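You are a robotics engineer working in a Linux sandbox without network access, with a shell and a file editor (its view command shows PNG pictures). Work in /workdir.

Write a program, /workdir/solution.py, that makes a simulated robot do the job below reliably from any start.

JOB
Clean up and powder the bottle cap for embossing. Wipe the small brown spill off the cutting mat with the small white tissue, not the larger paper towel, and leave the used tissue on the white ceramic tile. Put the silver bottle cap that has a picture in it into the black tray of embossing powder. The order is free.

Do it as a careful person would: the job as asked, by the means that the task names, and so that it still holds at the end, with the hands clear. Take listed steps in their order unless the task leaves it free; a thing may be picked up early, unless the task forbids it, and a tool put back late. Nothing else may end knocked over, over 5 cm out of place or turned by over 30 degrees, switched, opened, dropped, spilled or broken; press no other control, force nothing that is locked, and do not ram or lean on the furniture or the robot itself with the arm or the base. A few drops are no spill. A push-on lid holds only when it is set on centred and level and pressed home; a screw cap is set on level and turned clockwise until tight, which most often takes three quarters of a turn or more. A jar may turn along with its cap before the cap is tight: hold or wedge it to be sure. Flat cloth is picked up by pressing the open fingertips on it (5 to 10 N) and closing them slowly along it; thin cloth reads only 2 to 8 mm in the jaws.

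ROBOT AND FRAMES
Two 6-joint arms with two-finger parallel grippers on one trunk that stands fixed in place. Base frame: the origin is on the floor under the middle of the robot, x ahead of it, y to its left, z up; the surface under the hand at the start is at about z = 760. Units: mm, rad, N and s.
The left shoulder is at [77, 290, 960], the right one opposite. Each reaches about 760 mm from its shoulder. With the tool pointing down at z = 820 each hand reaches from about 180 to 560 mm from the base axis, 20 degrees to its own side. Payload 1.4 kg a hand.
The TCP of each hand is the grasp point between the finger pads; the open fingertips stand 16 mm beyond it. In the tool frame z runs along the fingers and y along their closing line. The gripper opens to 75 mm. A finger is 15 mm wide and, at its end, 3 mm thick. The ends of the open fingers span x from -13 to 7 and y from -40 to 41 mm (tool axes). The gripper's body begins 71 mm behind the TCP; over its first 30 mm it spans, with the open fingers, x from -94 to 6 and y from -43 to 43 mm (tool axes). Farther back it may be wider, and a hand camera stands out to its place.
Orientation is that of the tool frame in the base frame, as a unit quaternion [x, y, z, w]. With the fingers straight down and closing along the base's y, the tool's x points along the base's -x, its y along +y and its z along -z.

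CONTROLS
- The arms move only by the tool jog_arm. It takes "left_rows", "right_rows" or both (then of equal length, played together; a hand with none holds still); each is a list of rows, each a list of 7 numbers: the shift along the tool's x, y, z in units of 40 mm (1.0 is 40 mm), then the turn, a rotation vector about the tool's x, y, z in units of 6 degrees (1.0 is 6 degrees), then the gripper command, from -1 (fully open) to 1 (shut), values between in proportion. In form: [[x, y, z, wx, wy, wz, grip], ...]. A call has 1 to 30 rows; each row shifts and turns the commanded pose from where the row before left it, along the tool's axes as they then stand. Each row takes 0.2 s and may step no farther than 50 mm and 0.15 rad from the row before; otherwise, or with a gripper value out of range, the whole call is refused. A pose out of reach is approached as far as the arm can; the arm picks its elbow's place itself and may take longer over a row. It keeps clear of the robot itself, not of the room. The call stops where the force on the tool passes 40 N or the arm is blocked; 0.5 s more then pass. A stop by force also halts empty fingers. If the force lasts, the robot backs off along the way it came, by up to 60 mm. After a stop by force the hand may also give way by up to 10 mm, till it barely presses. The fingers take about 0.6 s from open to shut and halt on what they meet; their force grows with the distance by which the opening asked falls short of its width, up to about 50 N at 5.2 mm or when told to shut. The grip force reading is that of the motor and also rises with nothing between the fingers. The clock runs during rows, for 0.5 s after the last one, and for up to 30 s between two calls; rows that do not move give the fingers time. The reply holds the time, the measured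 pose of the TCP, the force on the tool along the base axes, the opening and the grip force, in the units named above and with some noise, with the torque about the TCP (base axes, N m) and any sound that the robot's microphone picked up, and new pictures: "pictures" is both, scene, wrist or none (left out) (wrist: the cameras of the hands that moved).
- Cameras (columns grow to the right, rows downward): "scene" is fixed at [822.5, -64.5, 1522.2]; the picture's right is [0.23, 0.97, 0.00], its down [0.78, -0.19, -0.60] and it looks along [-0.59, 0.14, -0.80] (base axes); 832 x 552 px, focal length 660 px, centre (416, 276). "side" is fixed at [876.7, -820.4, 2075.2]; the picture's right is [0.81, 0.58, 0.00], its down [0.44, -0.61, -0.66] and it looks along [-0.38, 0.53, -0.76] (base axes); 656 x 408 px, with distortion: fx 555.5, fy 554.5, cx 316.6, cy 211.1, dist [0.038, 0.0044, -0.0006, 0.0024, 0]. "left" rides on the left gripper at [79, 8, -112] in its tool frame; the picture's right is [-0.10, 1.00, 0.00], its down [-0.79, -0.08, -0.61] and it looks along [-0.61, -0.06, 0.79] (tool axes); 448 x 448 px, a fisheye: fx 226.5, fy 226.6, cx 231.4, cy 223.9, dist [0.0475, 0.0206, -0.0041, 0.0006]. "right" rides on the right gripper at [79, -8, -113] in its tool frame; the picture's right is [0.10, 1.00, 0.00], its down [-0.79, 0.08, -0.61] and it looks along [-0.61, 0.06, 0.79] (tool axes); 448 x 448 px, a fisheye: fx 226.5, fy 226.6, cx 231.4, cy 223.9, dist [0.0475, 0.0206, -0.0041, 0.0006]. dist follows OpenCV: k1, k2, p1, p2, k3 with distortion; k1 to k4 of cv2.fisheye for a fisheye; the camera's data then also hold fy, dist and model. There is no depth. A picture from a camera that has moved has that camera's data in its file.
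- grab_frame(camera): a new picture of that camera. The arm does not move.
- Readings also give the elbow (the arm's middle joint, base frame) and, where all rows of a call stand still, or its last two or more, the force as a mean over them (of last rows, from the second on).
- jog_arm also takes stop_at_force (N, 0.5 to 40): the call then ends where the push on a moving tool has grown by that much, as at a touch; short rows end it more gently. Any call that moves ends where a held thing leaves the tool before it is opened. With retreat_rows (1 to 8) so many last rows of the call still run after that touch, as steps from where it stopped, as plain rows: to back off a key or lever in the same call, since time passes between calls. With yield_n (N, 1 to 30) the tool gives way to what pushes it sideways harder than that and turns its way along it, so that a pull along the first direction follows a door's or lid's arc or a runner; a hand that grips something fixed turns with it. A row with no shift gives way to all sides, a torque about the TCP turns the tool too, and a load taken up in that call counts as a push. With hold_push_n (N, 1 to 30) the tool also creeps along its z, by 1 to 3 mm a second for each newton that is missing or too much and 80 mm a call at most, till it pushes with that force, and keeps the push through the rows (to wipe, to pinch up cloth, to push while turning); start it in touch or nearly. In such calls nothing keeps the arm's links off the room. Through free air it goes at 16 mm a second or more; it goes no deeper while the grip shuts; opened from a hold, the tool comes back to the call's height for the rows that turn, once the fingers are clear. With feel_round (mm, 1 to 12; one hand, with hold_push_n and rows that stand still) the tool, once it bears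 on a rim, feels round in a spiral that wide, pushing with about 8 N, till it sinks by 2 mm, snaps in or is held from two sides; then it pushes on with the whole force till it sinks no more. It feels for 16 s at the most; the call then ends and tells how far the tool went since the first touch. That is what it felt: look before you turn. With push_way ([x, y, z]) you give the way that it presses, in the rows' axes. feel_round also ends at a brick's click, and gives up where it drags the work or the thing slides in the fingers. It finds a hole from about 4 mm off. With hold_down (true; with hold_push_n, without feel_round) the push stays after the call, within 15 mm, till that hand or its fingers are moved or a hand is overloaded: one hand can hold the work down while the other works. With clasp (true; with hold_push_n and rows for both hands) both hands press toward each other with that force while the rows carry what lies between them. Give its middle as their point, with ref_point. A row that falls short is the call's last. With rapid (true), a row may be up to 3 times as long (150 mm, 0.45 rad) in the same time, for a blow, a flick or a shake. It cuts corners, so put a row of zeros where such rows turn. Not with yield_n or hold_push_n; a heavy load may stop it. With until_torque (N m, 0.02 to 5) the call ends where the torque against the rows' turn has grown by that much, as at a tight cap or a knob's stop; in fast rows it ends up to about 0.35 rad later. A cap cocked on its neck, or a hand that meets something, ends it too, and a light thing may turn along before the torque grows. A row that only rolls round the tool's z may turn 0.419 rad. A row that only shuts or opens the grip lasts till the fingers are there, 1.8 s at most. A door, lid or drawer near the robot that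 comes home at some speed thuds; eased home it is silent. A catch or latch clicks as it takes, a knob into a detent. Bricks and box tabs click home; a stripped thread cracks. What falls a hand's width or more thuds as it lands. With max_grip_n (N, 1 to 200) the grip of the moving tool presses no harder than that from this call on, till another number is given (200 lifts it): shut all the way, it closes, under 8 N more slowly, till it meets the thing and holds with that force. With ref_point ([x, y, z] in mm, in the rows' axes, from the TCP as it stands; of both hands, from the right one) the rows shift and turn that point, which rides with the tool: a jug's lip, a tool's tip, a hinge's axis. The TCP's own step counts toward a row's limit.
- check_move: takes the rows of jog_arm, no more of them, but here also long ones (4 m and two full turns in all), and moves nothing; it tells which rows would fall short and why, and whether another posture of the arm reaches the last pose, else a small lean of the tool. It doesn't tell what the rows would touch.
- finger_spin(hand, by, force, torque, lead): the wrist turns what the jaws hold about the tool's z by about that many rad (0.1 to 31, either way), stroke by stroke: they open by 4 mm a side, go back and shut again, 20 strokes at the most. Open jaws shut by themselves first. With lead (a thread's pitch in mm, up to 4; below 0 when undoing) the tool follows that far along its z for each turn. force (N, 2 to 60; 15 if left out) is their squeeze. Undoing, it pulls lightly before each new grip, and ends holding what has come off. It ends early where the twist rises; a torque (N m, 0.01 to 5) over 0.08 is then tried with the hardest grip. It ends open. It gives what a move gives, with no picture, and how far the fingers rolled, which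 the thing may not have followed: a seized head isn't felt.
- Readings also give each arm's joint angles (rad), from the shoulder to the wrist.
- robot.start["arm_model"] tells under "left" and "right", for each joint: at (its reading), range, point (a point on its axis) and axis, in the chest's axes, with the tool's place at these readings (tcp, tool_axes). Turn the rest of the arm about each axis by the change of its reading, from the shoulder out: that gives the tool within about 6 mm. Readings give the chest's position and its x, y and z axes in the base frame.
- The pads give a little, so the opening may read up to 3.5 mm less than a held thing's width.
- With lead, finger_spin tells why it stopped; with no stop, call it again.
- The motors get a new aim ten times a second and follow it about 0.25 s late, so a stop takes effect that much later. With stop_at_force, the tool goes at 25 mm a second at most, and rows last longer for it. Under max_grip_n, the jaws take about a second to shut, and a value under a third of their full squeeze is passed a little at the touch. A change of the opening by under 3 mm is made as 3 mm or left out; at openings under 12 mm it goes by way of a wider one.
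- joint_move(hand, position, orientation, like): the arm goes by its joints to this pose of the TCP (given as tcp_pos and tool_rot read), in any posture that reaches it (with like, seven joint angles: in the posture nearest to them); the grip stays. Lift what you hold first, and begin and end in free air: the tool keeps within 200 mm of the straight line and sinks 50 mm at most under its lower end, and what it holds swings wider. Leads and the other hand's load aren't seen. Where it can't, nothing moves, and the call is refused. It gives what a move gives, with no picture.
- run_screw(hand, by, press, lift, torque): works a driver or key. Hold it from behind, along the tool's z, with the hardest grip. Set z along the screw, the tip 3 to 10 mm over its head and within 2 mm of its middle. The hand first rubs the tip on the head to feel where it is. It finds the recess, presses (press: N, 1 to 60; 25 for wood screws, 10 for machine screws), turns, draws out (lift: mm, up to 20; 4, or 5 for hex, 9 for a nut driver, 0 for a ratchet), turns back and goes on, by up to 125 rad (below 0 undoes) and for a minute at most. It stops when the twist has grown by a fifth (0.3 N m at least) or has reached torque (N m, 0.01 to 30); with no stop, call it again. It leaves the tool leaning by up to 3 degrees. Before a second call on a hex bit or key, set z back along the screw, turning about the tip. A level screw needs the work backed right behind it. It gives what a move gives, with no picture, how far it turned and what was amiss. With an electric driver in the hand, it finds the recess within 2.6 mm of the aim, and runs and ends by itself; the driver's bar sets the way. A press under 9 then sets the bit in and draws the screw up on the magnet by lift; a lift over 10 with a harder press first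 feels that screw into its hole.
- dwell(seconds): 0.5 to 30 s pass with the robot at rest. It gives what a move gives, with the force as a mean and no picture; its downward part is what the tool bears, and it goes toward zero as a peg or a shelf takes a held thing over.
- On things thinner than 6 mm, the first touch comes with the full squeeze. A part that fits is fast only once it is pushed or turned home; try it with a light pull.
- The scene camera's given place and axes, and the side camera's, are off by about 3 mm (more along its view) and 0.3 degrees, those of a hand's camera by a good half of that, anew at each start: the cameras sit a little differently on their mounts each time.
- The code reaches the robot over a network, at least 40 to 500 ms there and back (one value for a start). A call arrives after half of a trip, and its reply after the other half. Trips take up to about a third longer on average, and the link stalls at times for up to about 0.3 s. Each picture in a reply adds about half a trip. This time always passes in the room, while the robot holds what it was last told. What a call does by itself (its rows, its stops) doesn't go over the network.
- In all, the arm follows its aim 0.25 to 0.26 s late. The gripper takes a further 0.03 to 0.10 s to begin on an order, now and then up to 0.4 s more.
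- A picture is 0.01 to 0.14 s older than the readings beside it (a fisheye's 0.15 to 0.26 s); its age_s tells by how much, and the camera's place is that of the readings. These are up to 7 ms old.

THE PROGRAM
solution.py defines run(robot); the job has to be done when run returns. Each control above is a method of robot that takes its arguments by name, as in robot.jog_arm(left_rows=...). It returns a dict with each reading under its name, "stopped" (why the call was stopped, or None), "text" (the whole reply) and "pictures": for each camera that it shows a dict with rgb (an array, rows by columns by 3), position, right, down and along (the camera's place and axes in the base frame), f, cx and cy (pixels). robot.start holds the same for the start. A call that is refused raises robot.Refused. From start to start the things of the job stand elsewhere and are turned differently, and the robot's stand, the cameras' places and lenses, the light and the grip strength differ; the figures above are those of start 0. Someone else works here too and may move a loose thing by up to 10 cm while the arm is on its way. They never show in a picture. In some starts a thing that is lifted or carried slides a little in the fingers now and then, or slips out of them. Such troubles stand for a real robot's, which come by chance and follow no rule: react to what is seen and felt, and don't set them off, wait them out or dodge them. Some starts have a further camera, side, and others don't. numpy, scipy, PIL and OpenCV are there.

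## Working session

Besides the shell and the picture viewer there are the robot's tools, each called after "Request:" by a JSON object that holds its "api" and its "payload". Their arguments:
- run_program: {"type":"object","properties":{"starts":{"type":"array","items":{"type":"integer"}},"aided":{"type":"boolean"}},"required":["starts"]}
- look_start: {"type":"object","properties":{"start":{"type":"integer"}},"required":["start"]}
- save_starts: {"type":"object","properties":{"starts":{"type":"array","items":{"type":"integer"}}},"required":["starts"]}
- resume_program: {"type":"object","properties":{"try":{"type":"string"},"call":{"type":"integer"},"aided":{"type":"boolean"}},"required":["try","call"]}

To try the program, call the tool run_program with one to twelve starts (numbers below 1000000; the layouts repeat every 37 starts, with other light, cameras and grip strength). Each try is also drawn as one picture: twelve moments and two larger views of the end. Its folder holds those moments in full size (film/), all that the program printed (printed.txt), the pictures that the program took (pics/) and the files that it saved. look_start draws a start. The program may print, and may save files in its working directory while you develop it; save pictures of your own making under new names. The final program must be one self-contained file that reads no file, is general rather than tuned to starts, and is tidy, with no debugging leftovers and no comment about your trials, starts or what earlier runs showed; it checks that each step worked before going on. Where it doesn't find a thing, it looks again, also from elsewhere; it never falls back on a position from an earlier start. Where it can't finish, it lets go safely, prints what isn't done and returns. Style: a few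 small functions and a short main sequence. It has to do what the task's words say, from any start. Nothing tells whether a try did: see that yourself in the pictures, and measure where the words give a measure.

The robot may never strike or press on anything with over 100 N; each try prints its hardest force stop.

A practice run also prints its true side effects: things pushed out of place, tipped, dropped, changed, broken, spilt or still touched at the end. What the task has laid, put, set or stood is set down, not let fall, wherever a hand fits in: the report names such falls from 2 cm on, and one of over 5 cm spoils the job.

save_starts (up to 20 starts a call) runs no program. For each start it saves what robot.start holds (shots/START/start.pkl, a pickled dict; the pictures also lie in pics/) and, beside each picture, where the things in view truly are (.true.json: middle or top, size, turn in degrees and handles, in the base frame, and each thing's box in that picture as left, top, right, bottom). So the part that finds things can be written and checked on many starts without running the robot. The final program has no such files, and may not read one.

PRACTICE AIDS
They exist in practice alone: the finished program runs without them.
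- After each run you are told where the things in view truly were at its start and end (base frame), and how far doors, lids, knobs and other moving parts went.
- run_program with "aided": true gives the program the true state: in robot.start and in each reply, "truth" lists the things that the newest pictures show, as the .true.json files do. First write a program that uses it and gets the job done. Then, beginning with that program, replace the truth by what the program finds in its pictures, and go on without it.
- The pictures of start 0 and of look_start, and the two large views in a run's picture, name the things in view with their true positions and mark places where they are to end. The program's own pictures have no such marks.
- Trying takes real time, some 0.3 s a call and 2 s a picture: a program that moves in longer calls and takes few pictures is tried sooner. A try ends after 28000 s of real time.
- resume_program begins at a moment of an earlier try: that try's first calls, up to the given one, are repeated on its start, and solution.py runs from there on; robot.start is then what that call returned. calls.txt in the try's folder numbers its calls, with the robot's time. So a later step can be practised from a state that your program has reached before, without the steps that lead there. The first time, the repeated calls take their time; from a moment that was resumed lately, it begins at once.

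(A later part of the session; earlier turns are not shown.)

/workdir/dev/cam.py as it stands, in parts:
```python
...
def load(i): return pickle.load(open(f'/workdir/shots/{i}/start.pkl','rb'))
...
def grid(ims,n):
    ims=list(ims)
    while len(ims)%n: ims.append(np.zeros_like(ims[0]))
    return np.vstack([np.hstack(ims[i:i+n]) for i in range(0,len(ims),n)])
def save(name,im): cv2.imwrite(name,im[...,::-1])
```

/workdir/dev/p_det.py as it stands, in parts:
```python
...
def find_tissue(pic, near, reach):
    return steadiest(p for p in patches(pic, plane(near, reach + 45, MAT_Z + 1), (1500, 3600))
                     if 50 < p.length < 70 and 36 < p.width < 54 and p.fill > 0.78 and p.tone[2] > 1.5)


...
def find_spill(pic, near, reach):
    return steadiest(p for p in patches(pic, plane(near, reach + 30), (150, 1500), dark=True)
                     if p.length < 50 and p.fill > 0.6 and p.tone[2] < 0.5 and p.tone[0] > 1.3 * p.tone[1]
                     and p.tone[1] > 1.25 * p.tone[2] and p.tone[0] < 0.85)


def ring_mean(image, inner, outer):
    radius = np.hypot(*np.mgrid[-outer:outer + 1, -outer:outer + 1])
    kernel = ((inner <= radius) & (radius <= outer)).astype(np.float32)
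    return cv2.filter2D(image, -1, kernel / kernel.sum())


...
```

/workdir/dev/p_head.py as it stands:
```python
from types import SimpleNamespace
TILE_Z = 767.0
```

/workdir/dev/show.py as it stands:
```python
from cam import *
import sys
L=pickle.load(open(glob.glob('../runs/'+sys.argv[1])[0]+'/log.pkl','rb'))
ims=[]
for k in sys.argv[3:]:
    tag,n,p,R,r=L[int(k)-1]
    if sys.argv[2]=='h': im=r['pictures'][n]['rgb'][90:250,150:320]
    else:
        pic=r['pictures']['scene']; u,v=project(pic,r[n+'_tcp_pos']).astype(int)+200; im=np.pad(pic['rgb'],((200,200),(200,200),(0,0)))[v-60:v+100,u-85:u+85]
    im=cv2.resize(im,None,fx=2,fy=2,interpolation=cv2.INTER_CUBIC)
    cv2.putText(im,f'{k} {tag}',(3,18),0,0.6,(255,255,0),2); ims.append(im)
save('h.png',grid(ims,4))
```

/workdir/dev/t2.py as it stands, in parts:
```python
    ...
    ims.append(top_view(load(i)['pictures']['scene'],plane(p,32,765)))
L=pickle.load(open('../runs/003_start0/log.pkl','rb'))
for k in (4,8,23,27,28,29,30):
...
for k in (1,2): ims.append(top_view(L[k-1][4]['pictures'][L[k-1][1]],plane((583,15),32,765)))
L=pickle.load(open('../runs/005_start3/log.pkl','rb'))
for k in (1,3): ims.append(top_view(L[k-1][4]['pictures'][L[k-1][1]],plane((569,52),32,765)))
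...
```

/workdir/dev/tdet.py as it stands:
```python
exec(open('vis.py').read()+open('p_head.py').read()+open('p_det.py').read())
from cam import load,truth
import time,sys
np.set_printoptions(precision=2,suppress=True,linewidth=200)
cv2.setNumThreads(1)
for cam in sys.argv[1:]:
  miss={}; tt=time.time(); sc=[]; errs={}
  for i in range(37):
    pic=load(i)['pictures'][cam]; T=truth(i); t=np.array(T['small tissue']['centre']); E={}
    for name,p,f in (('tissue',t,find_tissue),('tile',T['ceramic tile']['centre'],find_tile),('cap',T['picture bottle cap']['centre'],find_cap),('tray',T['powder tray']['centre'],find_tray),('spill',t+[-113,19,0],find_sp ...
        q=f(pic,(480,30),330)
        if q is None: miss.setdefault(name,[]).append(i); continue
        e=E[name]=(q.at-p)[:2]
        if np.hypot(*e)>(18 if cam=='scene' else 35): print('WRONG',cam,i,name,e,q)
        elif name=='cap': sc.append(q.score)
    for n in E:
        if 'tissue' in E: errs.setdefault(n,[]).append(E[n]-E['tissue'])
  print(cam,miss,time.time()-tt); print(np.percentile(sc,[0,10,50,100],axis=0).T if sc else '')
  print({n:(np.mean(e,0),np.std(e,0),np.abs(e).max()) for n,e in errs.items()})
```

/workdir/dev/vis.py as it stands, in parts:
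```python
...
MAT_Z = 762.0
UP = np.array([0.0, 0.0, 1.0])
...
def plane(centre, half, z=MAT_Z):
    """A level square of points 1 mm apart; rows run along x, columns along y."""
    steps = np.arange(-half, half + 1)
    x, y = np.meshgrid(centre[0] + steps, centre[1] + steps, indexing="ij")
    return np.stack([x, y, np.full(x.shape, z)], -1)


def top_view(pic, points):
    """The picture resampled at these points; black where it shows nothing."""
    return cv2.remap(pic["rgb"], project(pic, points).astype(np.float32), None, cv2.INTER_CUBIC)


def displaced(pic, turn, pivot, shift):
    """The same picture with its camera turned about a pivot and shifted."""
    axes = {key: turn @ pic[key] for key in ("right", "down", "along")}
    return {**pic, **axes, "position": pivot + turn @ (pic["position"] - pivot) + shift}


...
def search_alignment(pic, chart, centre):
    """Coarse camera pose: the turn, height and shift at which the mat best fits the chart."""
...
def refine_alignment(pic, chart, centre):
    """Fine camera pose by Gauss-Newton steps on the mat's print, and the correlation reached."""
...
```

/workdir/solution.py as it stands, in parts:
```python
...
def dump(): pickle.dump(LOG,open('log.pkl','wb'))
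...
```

```bash
cd /workdir/dev; python3 - <<'E'
s=open('p_det.py').read()
a=s.index('def ring_mean')
s=s[:a]+'''def ring_mean(image, inner, outer, sector=None):
    """Mean over a ring (or one eighth of it) around every pixel."""
    x, y = np.mgrid[-outer:outer + 1, -outer:outer + 1]
    kernel = (inner <= np.hypot(x, y)) & (np.hypot(x, y) <= outer)
    if sector is not None:
        kernel &= np.round(np.arctan2(y, x) * 4 / np.pi) % 8 == sector
    return cv2.filter2D(image, -1, kernel.astype(np.float32) / kernel.sum())


def find_cap(pic, near, reach):
    """A pale disc with a red picture in its middle, and darker ground all round it."""
    points = plane(near, reach + 25, MAT_Z + 2)
    red, green, blue = cv2.split(np.log(top_view(pic, points).astype(np.float32) + 8))
    picture = ring_mean(red - green, 0, 8) - ring_mean(red - green, 12, 22)
    pale = np.sort([ring_mean(blue, 8, 13, s) - ring_mean(blue, 19, 24, s) for s in range(8)], 0)[1]
    fits = (picture > 0.15) & (pale > 0.1)
    if fits.sum() < 10:
        return None
    best = points[np.unravel_index(np.where(fits, picture + pale, -1).argmax(), fits.shape)]
    rim = ring_mean(blue - green, 11, 16) - ring_mean(blue - green, 18, 22)
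    rim[np.linalg.norm(points - best, axis=-1) > 7] = -1
    return SimpleNamespace(at=points[np.unravel_index(rim.argmax(), rim.shape)], score=(picture[fits].max(), pale[fits].max(), fits.sum()))
'''
open('p_det.py','w').write(s)
s=open('tdet.py').read().replace("name,e,q)","name,e,getattr(q,'score',''))").replace("(18 if cam=='scene' else 35)","(25 if cam in('scene','side') else 80)").replace(",np.std(e,0),np.abs(e).max())",".round(1).tolist(),np.std(e,0).round(1).tolist(),round(float(np.abs(e).max())))")
open('tdet.py','w').write(s)
E
OMP_NUM_THREADS=1 python3 tdet.py scene side | cut -c1-250 | tail -22
cat > p_hand.py <<'E'


# ---------------------------------------------------------------- moving a hand

TIP = np.array([6.0, 0.0, 16.0])


def tool_frame(yaw, lean):
    """Fingers down, leaning away along the heading `yaw`, with a level closing line (degrees)."""
    return Rotation.from_euler("ZY", [yaw, 180 - lean], degrees=True).as_matrix()


class Hand:
    """One arm, steered by the point between its fingertips, in the frame of the chart."""

    def __init__(self, robot, name, chart):
        self.robot, self.name, self.chart, self.reading = robot, name, chart, robot.start
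        self.base = np.array(robot.start["arm_model"][name]["point"][0]) + robot.start["chest position"]
        self.turn_error, self.shift_error = np.eye(3), np.zeros(3)
        self.aim, self.aim_frame = self.home = self.pose()
        self.gap = 75.0

    def read(self, key):
        return np.array(self.reading[f"{self.name}_{key}"], float)

    def pose(self):
        frame = self.turn_error @ Rotation.from_quat(self.read("tool_rot")).as_matrix()
        return self.read("tcp_pos") + self.shift_error + frame @ TIP, frame

    @property
    def tip(self):
        return self.pose()[0]

    def distance(self, point):
        return np.hypot(*(point - self.base)[:2])

    def frame_for(self, point):
        """The most upright tool frame in which the arm reaches the point without being stretched."""
        out = point - self.base
        lean = np.interp(np.hypot(*out[:2]), [545, 590, 635, 655], [20, 30, 40, 45])
        return tool_frame(np.degrees(np.arctan2(out[1], out[0])), lean)

    def move(self, point=None, frame=None, gap=None, step=25.0, rows=1, rest=0):
        """Take the command to this pose and opening along a straight line."""
        point = self.aim if point is None else np.asarray(point, float)
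        frame = self.aim_frame if frame is None else frame
        gap = self.gap if gap is None else gap
        turn = Rotation.from_matrix(self.aim_frame.T @ frame).as_rotvec()
        count = int(np.ceil(max(np.linalg.norm(point - self.aim) / step, np.linalg.norm(turn) / 0.09, rows)))
        swing = TIP - Rotation.from_rotvec(turn / count).apply(TIP)
        plan = []
        for i, opening in enumerate(np.linspace(self.gap, gap, count + 1)[1:]):
            axes = self.aim_frame @ Rotation.from_rotvec(turn * i / count).as_matrix()
            shift = axes.T @ (point - self.aim) / count + swing
            plan.append([*shift / 40, *np.degrees(turn) / count / 6, 1 - opening / 37.5])
        plan += [[0] * 6 + plan[-1][6:]] * rest
        self.aim, self.aim_frame, self.gap = point, frame, gap
        for first in range(0, len(plan), 30):
            self.reading = self.robot.jog_arm(**{f"{self.name}_rows": np.array(plan[first:first + 30]).tolist()})
            if self.reading["stopped"]:
                self.aim, self.aim_frame = self.pose()
                return False
        return True

    def nudge(self, point, frame, **options):
        """Move the command by what the hand lacks of this pose, which takes up the joints' lag."""
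        tip, now = self.pose()
        return self.move(self.aim + point - tip, frame @ now.T @ self.aim_frame, **options)

    def look(self, search=False):
        """A picture of the hand's camera; laying it over the chart tells where the hand truly is."""
        raw = self.robot.grab_frame(camera=self.name)["pictures"][self.name]
        tcp = self.read("tcp_pos")
        pic = displaced(raw, self.turn_error, tcp, self.shift_error)
        centre = np.append((pic["position"] + self.tip)[:2] / 2, MAT_Z)
        fitted, self.match = refine_alignment(search_alignment(pic, self.chart, centre) if search else pic, self.chart, centre)
        if self.match < 0.6:
            return pic
        turn = Rotation.align_vectors(*([p[key] for key in ("right", "down", "along")] for p in (fitted, raw)))[0].as_matrix()
        shift = fitted["position"] + turn @ (tcp - raw["position"]) - tcp
        self.aim, self.aim_frame = self.aim + shift - self.shift_error, turn @ self.turn_error.T @ self.aim_frame
        self.turn_error, self.shift_error = turn, shift
        return fitted

    def outward(self):
        return np.cross(self.aim_frame[:, 1], UP)

    def descend(self, point, frame):
        for height in (32, 18, 8):
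            self.nudge(point + height * UP, frame, step=8)
            self.look()
        self.nudge(point + 4 * UP, frame, step=8)

    def press(self, depth):
        """From just above a surface, run the command on by `depth` mm after the fingertips have stopped."""
        free_lag = (self.tip - self.aim)[2]
        for _ in range(6):
            missing = depth - ((self.tip - self.aim)[2] - free_lag)
            if missing < 1.5:
                return True
            self.move(self.aim - (missing + 1) * (UP + 0.3 * self.outward()), step=5, rest=1)
        return False
E
cat > devwrap.py <<'E'


# ---- development logging (not part of the final program)
import pickle, traceback
np.set_printoptions(precision=1, suppress=True, linewidth=200)
LOG = []; TXT = open('log.txt', 'w')
def log(*a): print(*a, file=TXT, flush=True)
def angles(R):
    a = Rotation.from_matrix(R @ np.diag([-1, 1, -1.])).as_euler('ZXY', degrees=True); return np.array([a[0], -a[2], a[1]])
import sys
def _who():
    f = sys._getframe(2); n = []
    while f and f.f_code.co_name not in ('run',) and len(n) < 2:
        if f.f_code.co_name not in ('nudge', '<genexpr>', '<lambda>'): n.append(f.f_code.co_name[:9])
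        f = f.f_back
    return '/'.join(n[::-1])
_move, _look = Hand.move, Hand.look
def _m(s, *a, **k):
    r = _move(s, *a, **k); p, R = s.pose()
    log(f"    {s.name[0]} {_who():19s} t={s.reading['time']:.0f} at", p, angles(R), 'lag', p - s.aim, 'F', s.read('wrist_force'), 'gap', s.read('finger_gap'), s.read('gripper_force'), s.reading['stopped'] or '')
    return r
def _l(s, *a, **k):
    pic = _look(s, *a, **k); p, R = s.pose()
    LOG.append((_who(), s.name, p, R, {'pictures': {s.name: pic}, s.name + '_tcp_pos': s.read('tcp_pos')}))
    log(f"#{len(LOG):<3d}{s.name[0]} {_who():19s} look at", p, angles(R), f'match {getattr(s,"match",-1):.2f} err', s.shift_error, Rotation.from_matrix(s.turn_error).as_rotvec(degrees=True))
    return pic
Hand.move, Hand.look = _m, _l
_run = run
def run(robot):
    try: _run(robot)
    except Exception: log(traceback.format_exc()); raise
    finally: pickle.dump(LOG, open('log.pkl', 'wb'))
E
cat > e4.py <<'E'

def run(robot):
    chart = robot.start['pictures']['scene']
    h = Hand(robot, 'right', chart)
    t = find_tissue(chart, (480, 30), 330); R = h.frame_for(t.at)
    h.move(t.at + [-60, -20, 120], R, gap=24)
    pic = h.look(True)
    S = find_spill(pic, (480, -50), 120); log(S)
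    h.move(t.at + 60 * UP); t = find_tissue(h.look(), t.at, 110); log(t)
    h.descend(t.at, R); h.press(16); h.look()
    h.move(gap=12, rows=6); h.look(); h.move(gap=0, rows=6, rest=2); h.look()
    h.move(t.at + 50 * UP, R, step=10); h.look()
    R = h.frame_for(S.at); side = R[:, 1]
    for k, off in enumerate((0, 10, -10)):
        A = S.at + off * np.cross(side, UP) - 28 * side
        h.move(A + 45 * UP, R); h.look()
        for z in (22, 8): h.nudge(A + z * UP, R, step=8); h.look()
        h.press(6); h.look()
        for d in (35, 35): h.move(h.aim + d * side, step=5); h.look()
        h.move(h.aim + 50 * UP, step=10)
        h.move(S.at + 50 * UP + [20, 10, 0], R); h.look()
    h.move(S.at + 80 * UP + [-20, -20, 0], R); h.look()
E
cat vis.py p_head.py p_det.py p_hand.py e4.py devwrap.py > ../solution.py
```

```text
scene {'cap': [0, 5, 6, 12, 13, 20], 'spill': [0, 10, 34], 'tray': [2, 4, 7, 8, 16, 17, 19, 23, 27]} 38.94385576248169
[[  0.23   0.34   0.53   0.69]
 [  0.16   0.25   0.41   0.78]
 [ 16.    38.    70.   107.  ]]
{'tissue': ([0.0, 0.0], [0.0, 0.0], 0), 'tile': ([-0.5, 0.0], [1.6, 1.2], 4), 'tray': ([2.2, -0.0], [4.5, 5.5], 14), 'cap': ([-1.6, -0.7], [1.2, 1.3], 5), 'spill': ([-2.6, 0.3], [1.1, 1.0], 7)}
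WRONG side 17 cap [ 172. -116.] (np.float32(0.47141376), np.float32(0.3807063), np.int64(99))
WRONG side 27 cap [  98. -111.] (np.float32(0.375863), np.float32(0.13477135), np.int64(25))
side {'tray': [3, 10, 17, 24, 26, 30], 'cap': [5, 9, 32], 'tile': [6, 12, 15, 18], 'spill': [27]} 39.071046352386475
[[  0.17   0.3    0.41   0.57]
 [  0.2    0.25   0.38   0.55]
 [ 11.    31.8   78.   132.  ]]
{'tissue': ([0.0, 0.0], [0.0, 0.0], 0), 'tile': ([-0.6, -0.2], [0.7, 1.1], 3), 'cap': ([6.7, -7.6], [33.2, 26.3], 171), 'tray': ([0.7, 0.3], [3.1, 4.9], 13), 'spill': ([-2.5, 0.4], [0.6, 1.1], 4)}
```

Request:
{"api": "run_program", "payload": {"starts": [3]}}

```text
start 3: the program ran to its end; ended at 88 s after 70 calls; force stops 0; side effects: wipe is still touched; picture: runs/006_start3/film.png
truly, at the start (base frame, mm): small tissue middle [565.0, -39.0, 763.0], its own corners [[529.0, -29.0, 762.0], [546.0, -71.0, 762.0], [601.0, -49.0, 762.0], [585.0, -7.0, 762.0]], 100% lying open; ceramic tile top [300.0, -100.0, 767.0], turned -93.0 degrees; picture bottle cap middle [569.0, 52.0, 764.0], turned 103.0 degrees; powder tray middle [494.0, 290.0, 783.0], turned 6.0 degrees; ceramic tile middle [300.0, -100.0, 763.0], turned -90.0 degrees; circle punch middle [583.0, -193.0, 787.0], turned 78.0 degrees; punch lever middle [588.0, -222.0, 797.0], turned to -0.0 degrees (shut 0.0, open 14.0); teaspoon middle [502.0, 470.0, 768.0], turned 0.0 degrees
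truly, at the end (base frame, mm): small tissue middle [432.0, -44.0, 833.0], its own corners [[425.0, -57.0, 830.0], [436.0, -58.0, 826.0], [455.0, -42.0, 824.0], [441.0, -20.0, 828.0]], 37% lying open; ceramic tile top [300.0, -100.0, 767.0], turned -93.0 degrees; picture bottle cap middle [569.0, 52.0, 764.0], turned 103.0 degrees; powder tray middle [494.0, 290.0, 783.0], turned 6.0 degrees; ceramic tile middle [300.0, -100.0, 763.0], turned -90.0 degrees; circle punch middle [583.0, -193.0, 787.0], turned 78.0 degrees; punch lever middle [588.0, -222.0, 797.0], turned to -0.0 degrees (shut 0.0, open 14.0); ink pad lid middle [662.0, 2.0, 775.0], turned 59.0 degrees; embossing ink pad middle [662.0, 2.0, 768.0], turned 59.0 degrees; blank bottle cap middle [637.0, -222.0, 776.0], turned -90.0 degrees; cutting mat middle [701.0, 0.0, 761.0], turned -90.0 degrees; lighter safety switch middle [728.0, -73.0, 772.0], slid to 0.0 (shut 0.0, open 5.0); wooden block middle [670.0, -236.0, 768.0], turned -12.0 degrees; utility lighter middle [802.0, -78.0, 772.0], turned -90.0 degrees; lighter trigger middle [773.0, -84.0, 773.0], slid to -0.0 (shut 0.0, open 8.0); paper towel middle [779.0, -30.0, 762.0], its own corners [[796.0, 50.0, 762.0], [704.0, -64.0, 762.0], [762.0, -110.0, 762.0], [853.0, 4.0, 762.0]], 100% lying open
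truly, parts that move: punch lever turns from 0 (shut) to 14 (open) degrees: -0 at the start, -0 to -0 on the way, -0 at the end; lighter safety switch slides from 0 (shut) to 5 (open) mm: 0 at the start, 0 to 0 on the way, 0 at the end; lighter trigger slides from 0 (shut) to 8 (open) mm: -0 at the start, -0 to -0 on the way, -0 at the end
```

```bash
cd /workdir/dev; cut -c1-135 ../runs/006_start3/log.txt | sed -n '1,44p' | grep -v namespace | sed 's/  */ /g'; python3 show.py '006*' h 5 6 7 8 9 13 14 15 16 23 30 31
```

```text
 r t=3 at [507.9 -63.5 887.4] [26.4 25.8 -0.2] lag [-3.3 1.4 4.4] F [-10.5 -5.4 -1.4] gap 23.9 0.2 
#1 r look at [510.6 -73.1 884.5] [24.3 25.3 1.5] match 0.92 err [ 3. -10. -2.9] [ 1.3 1.2 -2.1]
 r t=9 at [573.1 -43. 827.9] [24.3 26.2 1.4] lag [1.9 1.8 4.9] F [-12.8 -6.5 -1.3] gap 23.9 0.0 
#2 r look at [573.8 -43. 828.2] [24.5 26. 1.4] match 0.89 err [ 3.7 -10. -2.6] [ 1.3 1.3 -1.9]
 r descend t=11 at [568.9 -47.5 789. ] [26.4 24.8 0.5] lag [ 0.3 -0.4 -1.1] F [-5.8 -2.6 0.6] gap 23.9 0.1 
#3 r descend look at [569. -47.9 789.3] [26.2 24.6 0.4] match 0.90 err [ 3.8 -10.3 -2.3] [ 1.1 1.5 -2.1]
 r descend t=13 at [568.9 -46.3 777.5] [26.7 25.3 -0. ] lag [-1.3 -1.6 -4.6] F [5.9 3. 0. ] gap 23.9 0.0 
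#4 r descend look at [569.5 -48.2 776.8] [26.5 25.2 -0. ] match 0.90 err [ 4.5 -12.2 -2.9] [ 1.1 1.5 -2.3]
 r descend t=14 at [573.1 -45.7 773.5] [26.5 26.3 -0.1] lag [ 1.4 -2. -2.2] F [4.2 1.7 0.6] gap 23.9 0.0 
#5 r descend look at [573.3 -46. 773.7] [26.7 26.3 0.1] match 0.88 err [ 4.7 -12.5 -2.7] [ 1.2 1.6 -2.1]
 r descend t=16 at [569.2 -46.6 764.6] [26.8 25.8 0.2] lag [ 0.2 -3.4 -4.6] F [-1.4 -1.4 0.4] gap 23.9 0.0 
 r press t=18 at [569.9 -46.6 763.8] [26.8 26.9 0.1] lag [ 5.4 -1. 11.7] F [4.7 2.8 4.6] gap 23.9 0.2 
#6 r look at [570.1 -46.9 764.8] [26.7 27. -0. ] match 0.90 err [ 4.9 -12.9 -1.8] [ 1.1 1.5 -2.2]
 r t=20 at [570.9 -45.9 764.9] [26.7 27.5 -0. ] lag [ 6.3 -0.1 11.8] F [-0.6 -1.1 2.5] gap 12.1 0.0 
#7 r look at [570.9 -45.6 764.7] [26.7 27.5 0. ] match 0.81 err [ 4.8 -12.5 -1.9] [ 1.2 1.5 -2.2]
 r t=29 at [571.9 -44.7 764.6] [26.6 27.7 0.1] lag [ 7.3 0.8 11.6] F [-1. -1. 2.8] gap 1.3 58.9 
#8 r look at [572.2 -45. 764.4] [26.6 27.7 0.1] match 0.76 err [ 5.1 -12.8 -2. ] [ 1.1 1.5 -2.1]
 r t=32 at [567. -47.8 803.9] [26.5 25. 0.2] lag [-3.4 -2.5 -9.1] F [-6.1 -3.8 -1.5] gap 1.4 58.6 
#9 r look at [566.3 -47. 803. ] [26.4 25.1 0.1] match 0.72 err [ 4.3 -12. -3. ] [ 1.1 1.4 -2.2]
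 r t=34 at [474.2 -54.4 800.4] [33.9 19.2 -0. ] lag [ 1. -6. -6.6] F [ 6.8 3.6 -1. ] gap 1.4 59.4 
#10 r look at [475.3 -55.4 801.1] [33.6 18.7 -0.3] match 0.84 err [ 5.5 -12.8 -2.2] [ 0.6 1.6 -2.6]
 r t=36 at [473.3 -48.7 788.5] [34.8 20.4 0. ] lag [ 1.1 -6.5 -2.1] F [ 2.9 1.3 -0.1] gap 1.4 59.1 
#11 r look at [473.6 -49.4 788.9] [34.8 20.5 0.1] match 0.85 err [ 5.7 -13.5 -1.9] [ 0.7 1.6 -2.6]
 r t=38 at [476.8 -45.7 778.4] [35. 21.4 -0. ] lag [ 4.7 -3.8 6.2] F [ 0.4 -0.6 2.6] gap 1.4 59.7 
#12 r look at [477. -45.5 779.1] [35. 21.4 -0. ] match 0.86 err [ 5.8 -13.3 -1.2] [ 0.7 1.5 -2.5]
 r press t=40 at [475.4 -47. 771.4] [34.9 21.4 -0. ] lag [ 4.9 -4.1 5.5] F [0.6 0. 1.8] gap 1.4 58.9 
 r press t=41 at [474.1 -47.7 765.3] [34.9 21.6 -0.1] lag [ 5.4 -3.4 7.1] F [ 1.1 -0.3 2.4] gap 1.4 58.9 
 r press t=42 at [474.4 -47.4 764.5] [34.9 21.7 -0.1] lag [ 7.3 -2.1 12.4] F [0.5 0.7 4.5] gap 1.4 59.2 
#13 r look at [474.3 -47.1 764.7] [35. 21.6 0. ] match 0.86 err [ 5.7 -13. -0.9] [ 0.7 1.7 -2.4]
 r t=45 at [465. -28. 765.] [34.1 22.7 -2.4] lag [ 17.8 -11.8 12.8] F [2.2 0.5 4.1] gap 1.4 59.3 
#14 r look at [466.8 -30.2 764.5] [34. 22.7 -2.7] match 0.85 err [ 7.5 -15.1 -1.4] [ 0.5 1.5 -2.5]
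 r t=48 at [444.5 2.3 765. ] [34.3 23.3 -2.1] lag [15.5 -8.1 13.3] F [-1.2 -3.2 3.2] gap 1.4 59.3 
#15 r look at [446.3 2.1 764.6] [34.8 22.5 -1.3] match 0.76 err [ 9.6 -15.5 -1.8] [ 0.7 2.6 -2.1]
 r t=50 at [428.1 -1.1 790.6] [35.4 18.9 -0. ] lag [ -3. -11.2 -10.7] F [-2.7 -1.7 -1.7] gap 1.4 58.9 
 r t=51 at [475.5 -18.5 813.9] [34.2 20.5 -0. ] lag [-1.7 -3.1 1.9] F [-7.3 -4.4 -0.2] gap 1.4 59.4 
#16 r look at [471.7 -15.4 813.4] [34. 21.5 -0.7] match 0.82 err [ 5.5 -12.4 -2.3] [ 0.7 1.5 -2.3]
 r t=53 at [480.9 -45.3 805.6] [34. 19.9 -0.2] lag [-0.5 -2.6 -1.4] F [4.7 3.2 0. ] gap 1.4 58.9 
#17 r look at [480.3 -44.7 805.8] [33.9 19.9 -0.2] match 0.81 err [ 4.8 -11.7 -2.1] [ 0.7 1.4 -2.4]
 r t=55 at [484.4 -41.8 792.3] [34.9 20.7 -0.2] lag [ 2.4 -1.7 6.9] F [-1.6 -0.8 0.5] gap 1.4 58.8 
#18 r look at [484.2 -41.7 793.1] [34.9 20.7 -0.2] match 0.82 err [ 4.6 -11.5 -1.3] [ 0.6 1.5 -2.4]
 r t=56 at [482.1 -42.2 770. ] [34.8 20.1 0.1] lag [ 3.1 -1.2 7. ] F [-0.6 0.3 1.1] gap 1.4 58.9 
#19 r look at [482.2 -42.1 770.6] [34.8 20.2 0.1] match 0.86 err [ 4.7 -11.4 -0.7] [ 0.6 1.4 -2.4]
```

View /workdir/dev/h.png

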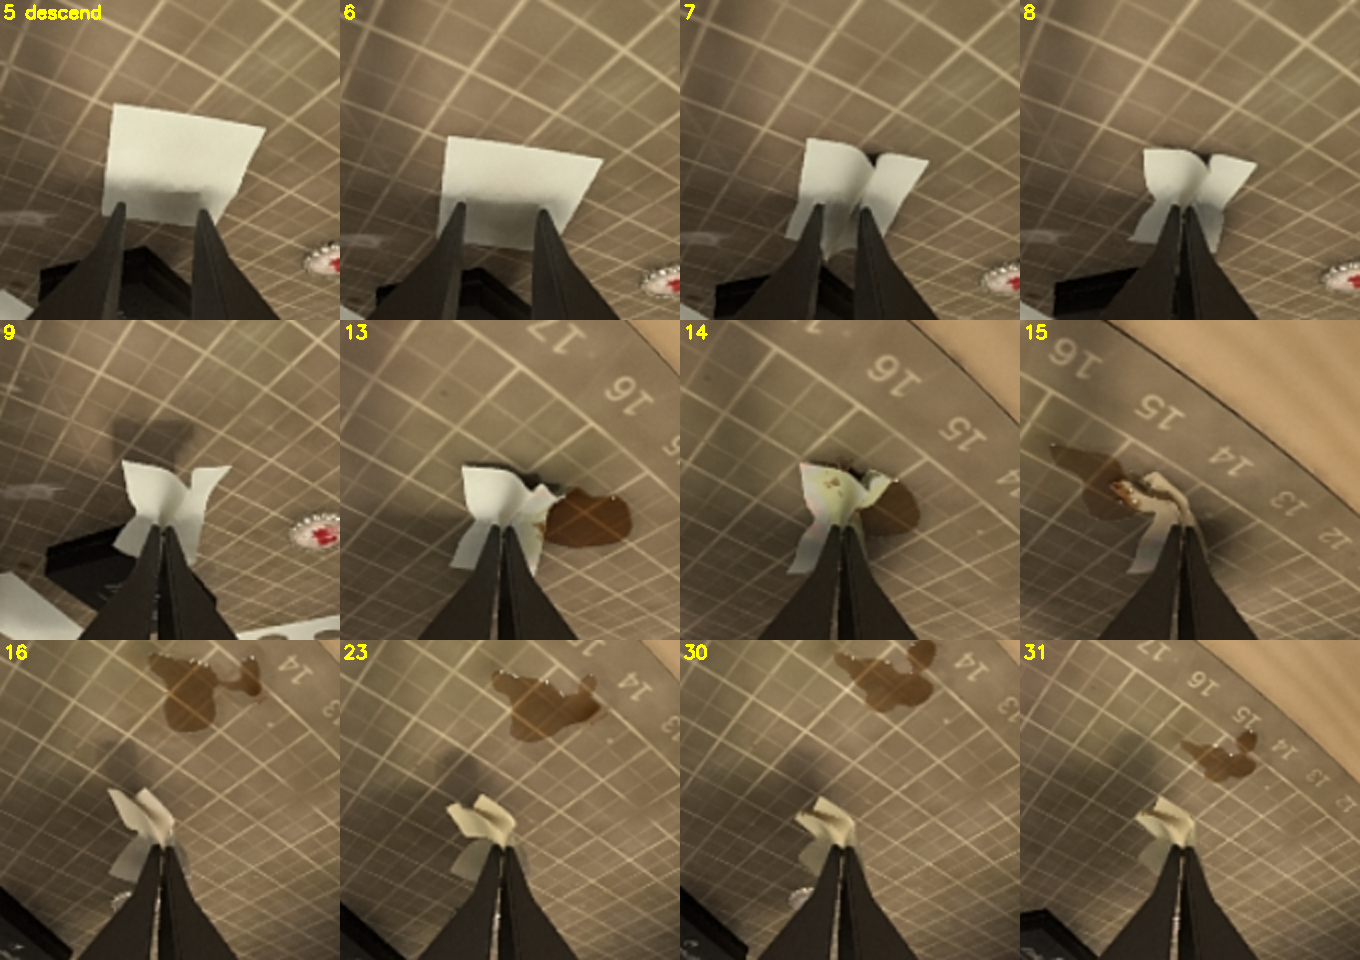

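```bash
cd /workdir/dev; cat > tops.py <<'E'
from vis import *
from cam import grid,save
import sys,glob,pickle
L=pickle.load(open(glob.glob('../runs/'+sys.argv[1])[0]+'/log.pkl','rb'))
c=[float(x) for x in sys.argv[2].split(',')]
ims=[]
for k in sys.argv[3:]:
    tag,n,p,R,r=L[int(k)-1]
    im=cv2.resize(top_view(r['pictures'][n],plane(c,50)),None,fx=2.6,fy=2.6,interpolation=cv2.INTER_CUBIC)
    cv2.putText(im,f'{k} {tag}',(3,18),0,0.6,(255,255,0),2); ims.append(im)
save('h.png',grid(ims,min(len(ims),5)))
E
python3 tops.py '006*' 455,-25 1 16 23 30 31; cut -c1-135 ../runs/006_start3/log.txt | sed -n '45,80p' | grep -v look | sed 's/  */ /g'
```

```text
 r press t=58 at [481. -43.3 765.4] [34.8 20.4 0.1] lag [ 3.7 -1.2 8.8] F [0.5 1.8 2.6] gap 1.4 59.6 
 r press t=60 at [481.3 -43.1 764.6] [34.8 20.5 0.1] lag [ 5.2 -0.1 13.2] F [3.8 2.4 4.8] gap 1.3 58.9 
 r t=62 at [472.9 -28.3 765.3] [33.7 21. -2.9] lag [ 16.9 -14.3 13.6] F [ 3. -0.9 5.9] gap 1.4 58.7 
 r t=65 at [452.5 2.2 765.1] [33.8 21.9 -1.6] lag [13.5 -8.5 14.1] F [ 0. -2.5 4.3] gap 1.4 59.1 
 r t=67 at [437.8 -0.5 790.8] [34.7 18.1 -0.4] lag [ -2.9 -10.9 -9.9] F [ 0.5 -0.7 -3.7] gap 1.4 59.4 
 r t=68 at [472.8 -21.6 810.9] [34.1 19.8 -0.3] lag [-4.5 -6.2 -1.1] F [ 1.1 1. -0.9] gap 1.4 58.7 
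 r t=70 at [462.4 -59.3 804.3] [34.2 19.4 -0. ] lag [-2.6 -5.2 -2.7] F [ 7.5 5.8 -1.6] gap 1.4 59.2 
 r t=72 at [469.2 -52.3 794.3] [34.4 21.3 -0. ] lag [ 1.5 -3.4 7.6] F [1.3 0.7 1.2] gap 1.4 58.5 
 r t=74 at [464.2 -55.1 767.5] [34.8 19.6 -0.1] lag [ 0.8 -4.4 5.1] F [-3.8 -2.1 1.8] gap 1.4 58.9 
 r press t=76 at [466.6 -55. 764.7] [34.7 20.1 -0.1] lag [ 3.9 -2.4 9. ] F [0.9 0.5 3. ] gap 1.4 59.1 
 r press t=77 at [466.9 -55.5 764.3] [34.7 20.1 -0.1] lag [ 5. -2.4 11.7] F [0.4 0.4 5.2] gap 1.4 58.6 
 r t=79 at [459.1 -39.5 765.6] [33.6 20.7 -3. ] lag [ 17.5 -15.6 12.2] F [ 2.9 -0.1 4.6] gap 1.3 58.6 
 r t=82 at [440.6 -10.6 765.1] [33.7 21.5 -2.6] lag [ 16.9 -12.6 12.6] F [ 4. -0.2 5. ] gap 1.4 59.5 
 r t=84 at [420.6 -9.9 791.3] [34.6 17.5 -0.7] lag [ -4.5 -11.6 -10.9] F [-2. -1.6 -2.8] gap 1.4 58.7 
 r t=86 at [474.9 -18.4 816.8] [34.1 20.6 -0.2] lag [-2.4 -3. 4.8] F [-1.8 -1.5 0.4] gap 1.4 58.9 
 r t=88 at [433.3 -50. 836.6] [34.4 19.7 -0.1] lag [-4. -4.7 -5.4] F [-1.4 -1. -0.6] gap 1.3 58.9 
```

View /workdir/dev/h.png

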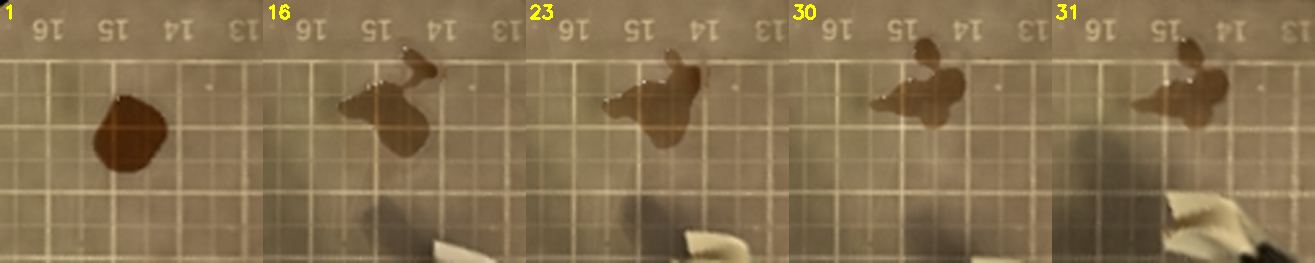

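```bash
cd /workdir/dev; cat > e5.py <<'E'

def residue(pic, c):
    pts = plane(c, 55); v = top_view(pic, pts).astype(np.float32) + 4
    lr = cv2.GaussianBlur(np.log(v[..., 0] / v[..., 2]), (0, 0), 1.5)
    mat = pts[..., 0] > c[0] - 42
    d = (lr - np.median(lr[mat])) * mat
    m = d > 0.09
    return int(m.sum()), int(d[m].sum()), (pts[m].mean(0) - c)[:2] if m.any() else None

def run(robot):
    chart = robot.start['pictures']['scene']
    V = {582: 'A', 767: 'B', 418: 'C', 810: 'D'}[min((582, 767, 418, 810), key=lambda x: abs(x - chart['position'][0]))]
    h = Hand(robot, 'right', chart)
    t = find_tissue(chart, (480, 30), 330); R = h.frame_for(t.at)
    h.move(t.at + [-60, -20, 120], R, gap=24)
    pic = h.look(True)
    S = find_spill(pic, (480, -50), 120); log('RES', V, residue(pic, S.at))
    h.move(t.at + 60 * UP); t = find_tissue(h.look(), t.at, 110)
    h.descend(t.at, R); h.press(18)
    h.move(gap=0, rows=12, rest=2)
    h.move(t.at + 50 * UP, R, step=10); h.look()
    R = h.frame_for(S.at); side = R[:, 1]; out = np.cross(side, UP)
    for k in range(4):
        A = S.at - 8 * out
        if V in 'AB': path = [side * 40, -side * 40] * 2 + [0 * side]
        if V == 'C': path = [out * 35, -out * 40] * 2 + [0 * side]
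        if V == 'D': path = [30 * (np.cos(a) * out + np.sin(a) * side) for a in np.arange(0, 12.7, 1.05)] + [0 * side]
        h.move(A + 45 * UP, R)
        for z in (25, 8): h.nudge(A + z * UP, R, step=8)
        h.press(18 if V == 'B' else 6); h.look()
        a0 = h.aim
        for d in path: h.move(a0 + d, step=8)
        h.look()
        h.move(h.aim + 50 * UP, step=10)
        h.move(S.at + 85 * UP + 25 * out, h.frame_for(t.at)); log('RES', V, len(LOG) + 1, residue(h.look(), S.at), h.read('finger_gap'))
E
cat vis.py p_head.py p_det.py p_hand.py e5.py devwrap.py > ../solution.py
```

```text
(no output)
```

Request:
{"api": "run_program", "payload": {"starts": [3,2,18,35]}}

```text
start 3: the program ran to its end; ended at 121 s after 76 calls; force stops 0; side effects: wipe is still touched; picture: runs/007_start3/film.png
truly, at the start (base frame, mm): small tissue middle [565.0, -39.0, 763.0], its own corners [[529.0, -29.0, 762.0], [546.0, -71.0, 762.0], [601.0, -49.0, 762.0], [585.0, -7.0, 762.0]], 100% lying open; ceramic tile top [300.0, -100.0, 767.0], turned -93.0 degrees; picture bottle cap middle [569.0, 52.0, 764.0], turned 103.0 degrees; powder tray middle [494.0, 290.0, 783.0], turned 6.0 degrees; ceramic tile middle [300.0, -100.0, 763.0], turned -90.0 degrees; circle punch middle [583.0, -193.0, 787.0], turned 78.0 degrees; punch lever middle [588.0, -222.0, 797.0], turned to -0.0 degrees (shut 0.0, open 14.0); teaspoon middle [502.0, 470.0, 768.0], turned 0.0 degrees
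truly, at the end (base frame, mm): small tissue middle [472.0, -9.0, 833.0], its own corners [[464.0, -12.0, 832.0], [471.0, -20.0, 832.0], [487.0, -4.0, 832.0], [481.0, 4.0, 833.0]], 16% lying open; ceramic tile top [300.0, -100.0, 767.0], turned -93.0 degrees; picture bottle cap middle [569.0, 52.0, 764.0], turned 103.0 degrees; powder tray middle [494.0, 290.0, 783.0], turned 6.0 degrees; ink pad lid middle [662.0, 2.0, 775.0], turned 59.0 degrees; ceramic tile middle [300.0, -100.0, 763.0], turned -90.0 degrees; embossing ink pad middle [662.0, 2.0, 768.0], turned 59.0 degrees; circle punch middle [583.0, -193.0, 787.0], turned 78.0 degrees; punch lever middle [588.0, -222.0, 797.0], turned to -0.0 degrees (shut 0.0, open 14.0); cutting mat middle [701.0, 0.0, 761.0], turned -90.0 degrees; lighter safety switch middle [728.0, -73.0, 772.0], slid to 0.0 (shut 0.0, open 5.0); blank bottle cap middle [637.0, -222.0, 776.0], turned -90.0 degrees; utility lighter middle [802.0, -78.0, 772.0], turned -90.0 degrees; wooden block middle [670.0, -236.0, 768.0], turned -12.0 degrees; lighter trigger middle [773.0, -84.0, 773.0], slid to -0.0 (shut 0.0, open 8.0); paper towel middle [779.0, -30.0, 762.0], its own corners [[796.0, 50.0, 762.0], [704.0, -64.0, 762.0], [762.0, -110.0, 762.0], [853.0, 4.0, 762.0]], 100% lying open
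truly, parts that move: punch lever turns from 0 (shut) to 14 (open) degrees: -0 at the start, -0 to -0 on the way, -0 at the end; lighter safety switch slides from 0 (shut) to 5 (open) mm: 0 at the start, 0 to 0 on the way, 0 at the end; lighter trigger slides from 0 (shut) to 8 (open) mm: -0 at the start, -0 to -0 on the way, -0 at the end

start 2: the program ran to its end; ended at 150 s after 76 calls; force stops 0; side effects: wipe is still touched; picture: runs/007_start2/film.png
truly, at the start (base frame, mm): small tissue middle [565.0, -39.0, 763.0], its own corners [[529.0, -29.0, 762.0], [546.0, -71.0, 762.0], [601.0, -49.0, 762.0], [585.0, -7.0, 762.0]], 100% lying open; ceramic tile top [300.0, -100.0, 767.0], turned -93.0 degrees; picture bottle cap middle [526.0, 105.0, 764.0], turned -98.0 degrees; powder tray middle [482.0, 269.0, 783.0], turned -158.0 degrees; ceramic tile middle [300.0, -100.0, 763.0], turned -90.0 degrees; circle punch middle [583.0, -193.0, 787.0], turned 78.0 degrees; punch lever middle [588.0, -222.0, 797.0], turned to -0.0 degrees (shut 0.0, open 14.0); teaspoon middle [502.0, 470.0, 768.0], turned 0.0 degrees
truly, at the end (base frame, mm): small tissue middle [471.0, -3.0, 841.0], its own corners [[464.0, 5.0, 834.0], [457.0, -11.0, 839.0], [485.0, 0.0, 839.0], [478.0, 13.0, 838.0]], 25% lying open; ceramic tile top [300.0, -100.0, 767.0], turned -93.0 degrees; picture bottle cap middle [526.0, 105.0, 764.0], turned -98.0 degrees; powder tray middle [482.0, 269.0, 783.0], turned -158.0 degrees; ink pad lid middle [662.0, 2.0, 775.0], turned 59.0 degrees; ceramic tile middle [300.0, -100.0, 763.0], turned -90.0 degrees; embossing ink pad middle [662.0, 2.0, 768.0], turned 59.0 degrees; circle punch middle [583.0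, -193.0, 787.0], turned 78.0 degrees; cutting mat middle [701.0, 0.0, 761.0], turned -90.0 degrees; punch lever middle [589.0, -222.0, 797.0], turned to -0.0 degrees (shut 0.0, open 14.0); lighter safety switch middle [728.0, -73.0, 772.0], slid to 0.0 (shut 0.0, open 5.0); blank bottle cap middle [638.0, -222.0, 776.0], turned -90.0 degrees; utility lighter middle [802.0, -78.0, 772.0], turned -90.0 degrees; wooden block middle [670.0, -236.0, 768.0], turned -12.0 degrees; paper towel middle [779.0, -30.0, 762.0], its own corners [[796.0, 50.0, 762.0], [704.0, -64.0, 762.0], [762.0, -110.0, 762.0], [853.0, 4.0, 762.0]], 100% lying open; lighter trigger middle [773.0, -84.0, 773.0], slid to -0.0 (shut 0.0, open 8.0)
truly, parts that move: punch lever turns from 0 (shut) to 14 (open) degrees: -0 at the start, -0 to -0 on the way, -0 at the end; lighter safety switch slides from 0 (shut) to 5 (open) mm: 0 at the start, 0 to 0 on the way, 0 at the end; lighter trigger slides from 0 (shut) to 8 (open) mm: -0 at the start, -0 to -0 on the way, -0 at the end

start 18: the program ran to its end; ended at 110 s after 80 calls; force stops 0; side effects: wipe is still touched; picture: runs/007_start18/film.png
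truly, at the start (base frame, mm): small tissue middle [565.0, -39.0, 763.0], its own corners [[529.0, -29.0, 762.0], [546.0, -71.0, 762.0], [601.0, -49.0, 762.0], [585.0, -7.0, 762.0]], 100% lying open; ceramic tile top [300.0, -100.0, 767.0], turned -93.0 degrees; picture bottle cap middle [570.0, 95.0, 764.0], turned -66.0 degrees; powder tray middle [515.0, 244.0, 783.0], turned -99.0 degrees; ceramic tile middle [300.0, -100.0, 763.0], turned -90.0 degrees; punch lever middle [588.0, -222.0, 797.0], turned to -0.0 degrees (shut 0.0, open 14.0); circle punch middle [583.0, -193.0, 787.0], turned 78.0 degrees; tweezers middle [478.0, -408.0, 764.0], turned 0.0 degrees; tweezers leaf middle [480.0, -414.0, 764.0], turned to -0.0 degrees (shut 0.0, open 5.0); blank bottle cap middle [637.0, -222.0, 776.0], turned -90.0 degrees; ink pad lid middle [662.0, 2.0, 775.0], turned 59.0 degrees; wooden block middle [670.0, -236.0, 768.0], turned -12.0 degrees; embossing ink pad middle [662.0, 2.0, 768.0], turned 59.0 degrees
truly, at the end (base frame, mm): small tissue middle [472.0, -6.0, 848.0], its own corners [[464.0, 0.0, 844.0], [461.0, -20.0, 840.0], [484.0, -6.0, 848.0], [484.0, 4.0, 846.0]], 23% lying open; ceramic tile top [300.0, -100.0, 767.0], turned -93.0 degrees; picture bottle cap middle [570.0, 95.0, 764.0], turned -66.0 degrees; powder tray middle [515.0, 244.0, 783.0], turned -99.0 degrees; ink pad lid middle [662.0, 2.0, 775.0], turned 59.0 degrees; embossing ink pad middle [662.0, 2.0, 768.0], turned 59.0 degrees; ceramic tile middle [300.0, -100.0, 763.0], turned -90.0 degrees; circle punch middle [583.0, -193.0, 787.0], turned 78.0 degrees; cutting mat middle [701.0, 0.0, 761.0], turned -90.0 degrees; punch lever middle [588.0, -222.0, 797.0], turned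 to -0.0 degrees (shut 0.0, open 14.0); lighter safety switch middle [728.0, -73.0, 772.0], slid to 0.0 (shut 0.0, open 5.0); blank bottle cap middle [637.0, -222.0, 776.0], turned -90.0 degrees; utility lighter middle [802.0, -78.0, 772.0], turned -90.0 degrees; wooden block middle [670.0, -236.0, 768.0], turned -12.0 degrees; lighter trigger middle [773.0, -84.0, 773.0], slid to -0.0 (shut 0.0, open 8.0); paper towel middle [779.0, -30.0, 762.0], its own corners [[796.0, 50.0, 762.0], [704.0, -64.0, 762.0], [762.0, -110.0, 762.0], [853.0, 4.0, 762.0]], 100% lying open
truly, parts that move: punch lever turns from 0 (shut) to 14 (open) degrees: -0 at the start, -0 to -0 on the way, -0 at the end; tweezers leaf turns from 0 (shut) to 5 (open) degrees: -0 at the start, -0 to -0 on the way, -0 at the end; lighter safety switch slides from 0 (shut) to 5 (open) mm: 0 at the start, 0 to 0 on the way, 0 at the end; lighter trigger slides from 0 (shut) to 8 (open) mm: -0 at the start, -0 to -0 on the way, -0 at the end

start 35: the program ran to its end; ended at 155 s after 113 calls; force stops 0; side effects: wipe is still touched; picture: runs/007_start35/film.png
truly, at the start (base frame, mm): small tissue middle [565.0, -39.0, 763.0], its own corners [[529.0, -29.0, 762.0], [546.0, -71.0, 762.0], [601.0, -49.0, 762.0], [585.0, -7.0, 762.0]], 100% lying open; ceramic tile top [300.0, -100.0, 767.0], turned -93.0 degrees; picture bottle cap middle [537.0, 7.0, 764.0], turned -5.0 degrees; powder tray middle [488.0, 189.0, 783.0], turned 77.0 degrees; ceramic tile middle [300.0, -100.0, 763.0], turned -90.0 degrees; circle punch middle [583.0, -193.0, 787.0], turned 78.0 degrees; punch lever middle [588.0, -222.0, 797.0], turned to -0.0 degrees (shut 0.0, open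 14.0)
truly, at the end (base frame, mm): small tissue middle [470.0, -3.0, 841.0], its own corners [[464.0, 2.0, 836.0], [475.0, -14.0, 841.0], [469.0, -6.0, 837.0], [473.0, 6.0, 842.0]], 13% lying open; ceramic tile top [300.0, -100.0, 767.0], turned -93.0 degrees; picture bottle cap middle [537.0, 7.0, 764.0], turned -5.0 degrees; powder tray middle [488.0, 189.0, 783.0], turned 77.0 degrees; ink pad lid middle [662.0, 2.0, 775.0], turned 59.0 degrees; embossing ink pad middle [662.0, 2.0, 768.0], turned 59.0 degrees; ceramic tile middle [300.0, -100.0, 763.0], turned -90.0 degrees; circle punch middle [583.0, -193.0, 787.0], turned 78.0 degrees; cutting mat middle [701.0, 0.0, 761.0], turned -90.0 degrees; punch lever middle [588.0, -222.0, 797.0], turned to -0.0 degrees (shut 0.0, open 14.0); lighter safety switch middle [728.0, -73.0, 772.0], slid to 0.0 (shut 0.0, open 5.0); blank bottle cap middle [637.0, -222.0, 776.0], turned -90.0 degrees; utility lighter middle [802.0, -78.0, 772.0], turned -90.0 degrees; wooden block middle [670.0, -236.0, 768.0], turned -12.0 degrees; paper towel middle [779.0, -30.0, 762.0], its own corners [[796.0, 50.0, 762.0], [704.0, -64.0, 762.0], [762.0, -110.0, 762.0], [853.0, 4.0, 762.0]], 100% lying open; picture sheet middle [755.0, 163.0, 762.0], its own corners [[679.0, 294.0, 762.0], [604.0, 158.0, 762.0], [831.0, 32.0, 762.0], [906.0, 168.0, 762.0]], 100% lying open
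truly, parts that move: punch lever turns from 0 (shut) to 14 (open) degrees: -0 at the start, -0 to -0 on the way, -0 at the end; lighter safety switch slides from 0 (shut) to 5 (open) mm: 0 at the start, 0 to 0 on the way, 0 at the end
```

```bash
cd /workdir/dev; grep -h RES ../runs/007*/log.txt
```

```text
RES C (755, 634, array([-0.7, -0. ]))
RES C 9 (559, 157, array([-9.6, -3.4])) 1.4
RES C 12 (752, 194, array([-11.3,  -7.8])) 1.4
RES C 15 (738, 199, array([-14.1,  -9.3])) 1.4
RES C 18 (802, 204, array([-14.5, -10. ])) 1.4
RES B (798, 696, array([-0.7, -0.2]))
RES B 9 (764, 207, array([-7.8,  0.1])) 1.4
RES B 12 (870, 207, array([-9. , -1.5])) 1.4
RES B 15 (913, 218, array([-9.4, -2.5])) 1.4
RES B 18 (970, 225, array([-9.6, -3.7])) 1.4
RES A (783, 712, array([-0.8, -0. ]))
RES A 9 (624, 155, array([-2.2,  1.3])) 1.4
RES A 12 (743, 174, array([-3.3,  0.5])) 1.4
RES A 15 (710, 169, array([-5.5, -0.2])) 1.4
RES A 18 (743, 176, array([-5.5, -0.5])) 1.4
RES D (773, 657, array([-0.5, -0.2]))
RES D 9 (691, 186, array([-8.2, -6.7])) 1.6
RES D 12 (737, 195, array([-11.1, -11. ])) 1.6
RES D 15 (810, 206, array([-11.5,  -9.8])) 1.6
RES D 18 (832, 213, array([-11.8, -10.2])) 1.6
```

```bash
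cd /workdir/dev; cat > t3.py <<'E'
from vis import *
from cam import grid,save
import pickle
ims=[]
for s in (3,2,18,35):
    L=pickle.load(open(f'../runs/007_start{s}/log.pkl','rb'))
    for k in (1,9,18):
        ims.append(cv2.resize(top_view(L[k-1][4]['pictures']['right'],plane((452,-22),50)),(240,240),interpolation=cv2.INTER_CUBIC))
    for k in (7,8,17):
        ims.append(cv2.resize(L[k-1][4]['pictures']['right']['rgb'][135:235,185:285],(240,240),interpolation=cv2.INTER_CUBIC))
save('h.png',grid(ims,6))
s=open('e5.py').read(); exec(s[:s.index('def run')])
L=pickle.load(open(f'../runs/005_start3/log.pkl','rb'))
for k in (12,16,21,22): print(k,residue(L[k-1][4]['pictures']['right'],np.array([456,-25,762.])))
E
python3 t3.py
```

```text
12 (747, 470, array([ 0.20615797, -0.77643909]))
16 (1308, 267, array([22.80275229,  4.8440367 ]))
21 (1048, 212, array([21.54866412, 10.90076336]))
22 (611, 170, array([-1.80687398, -5.49918167]))
```

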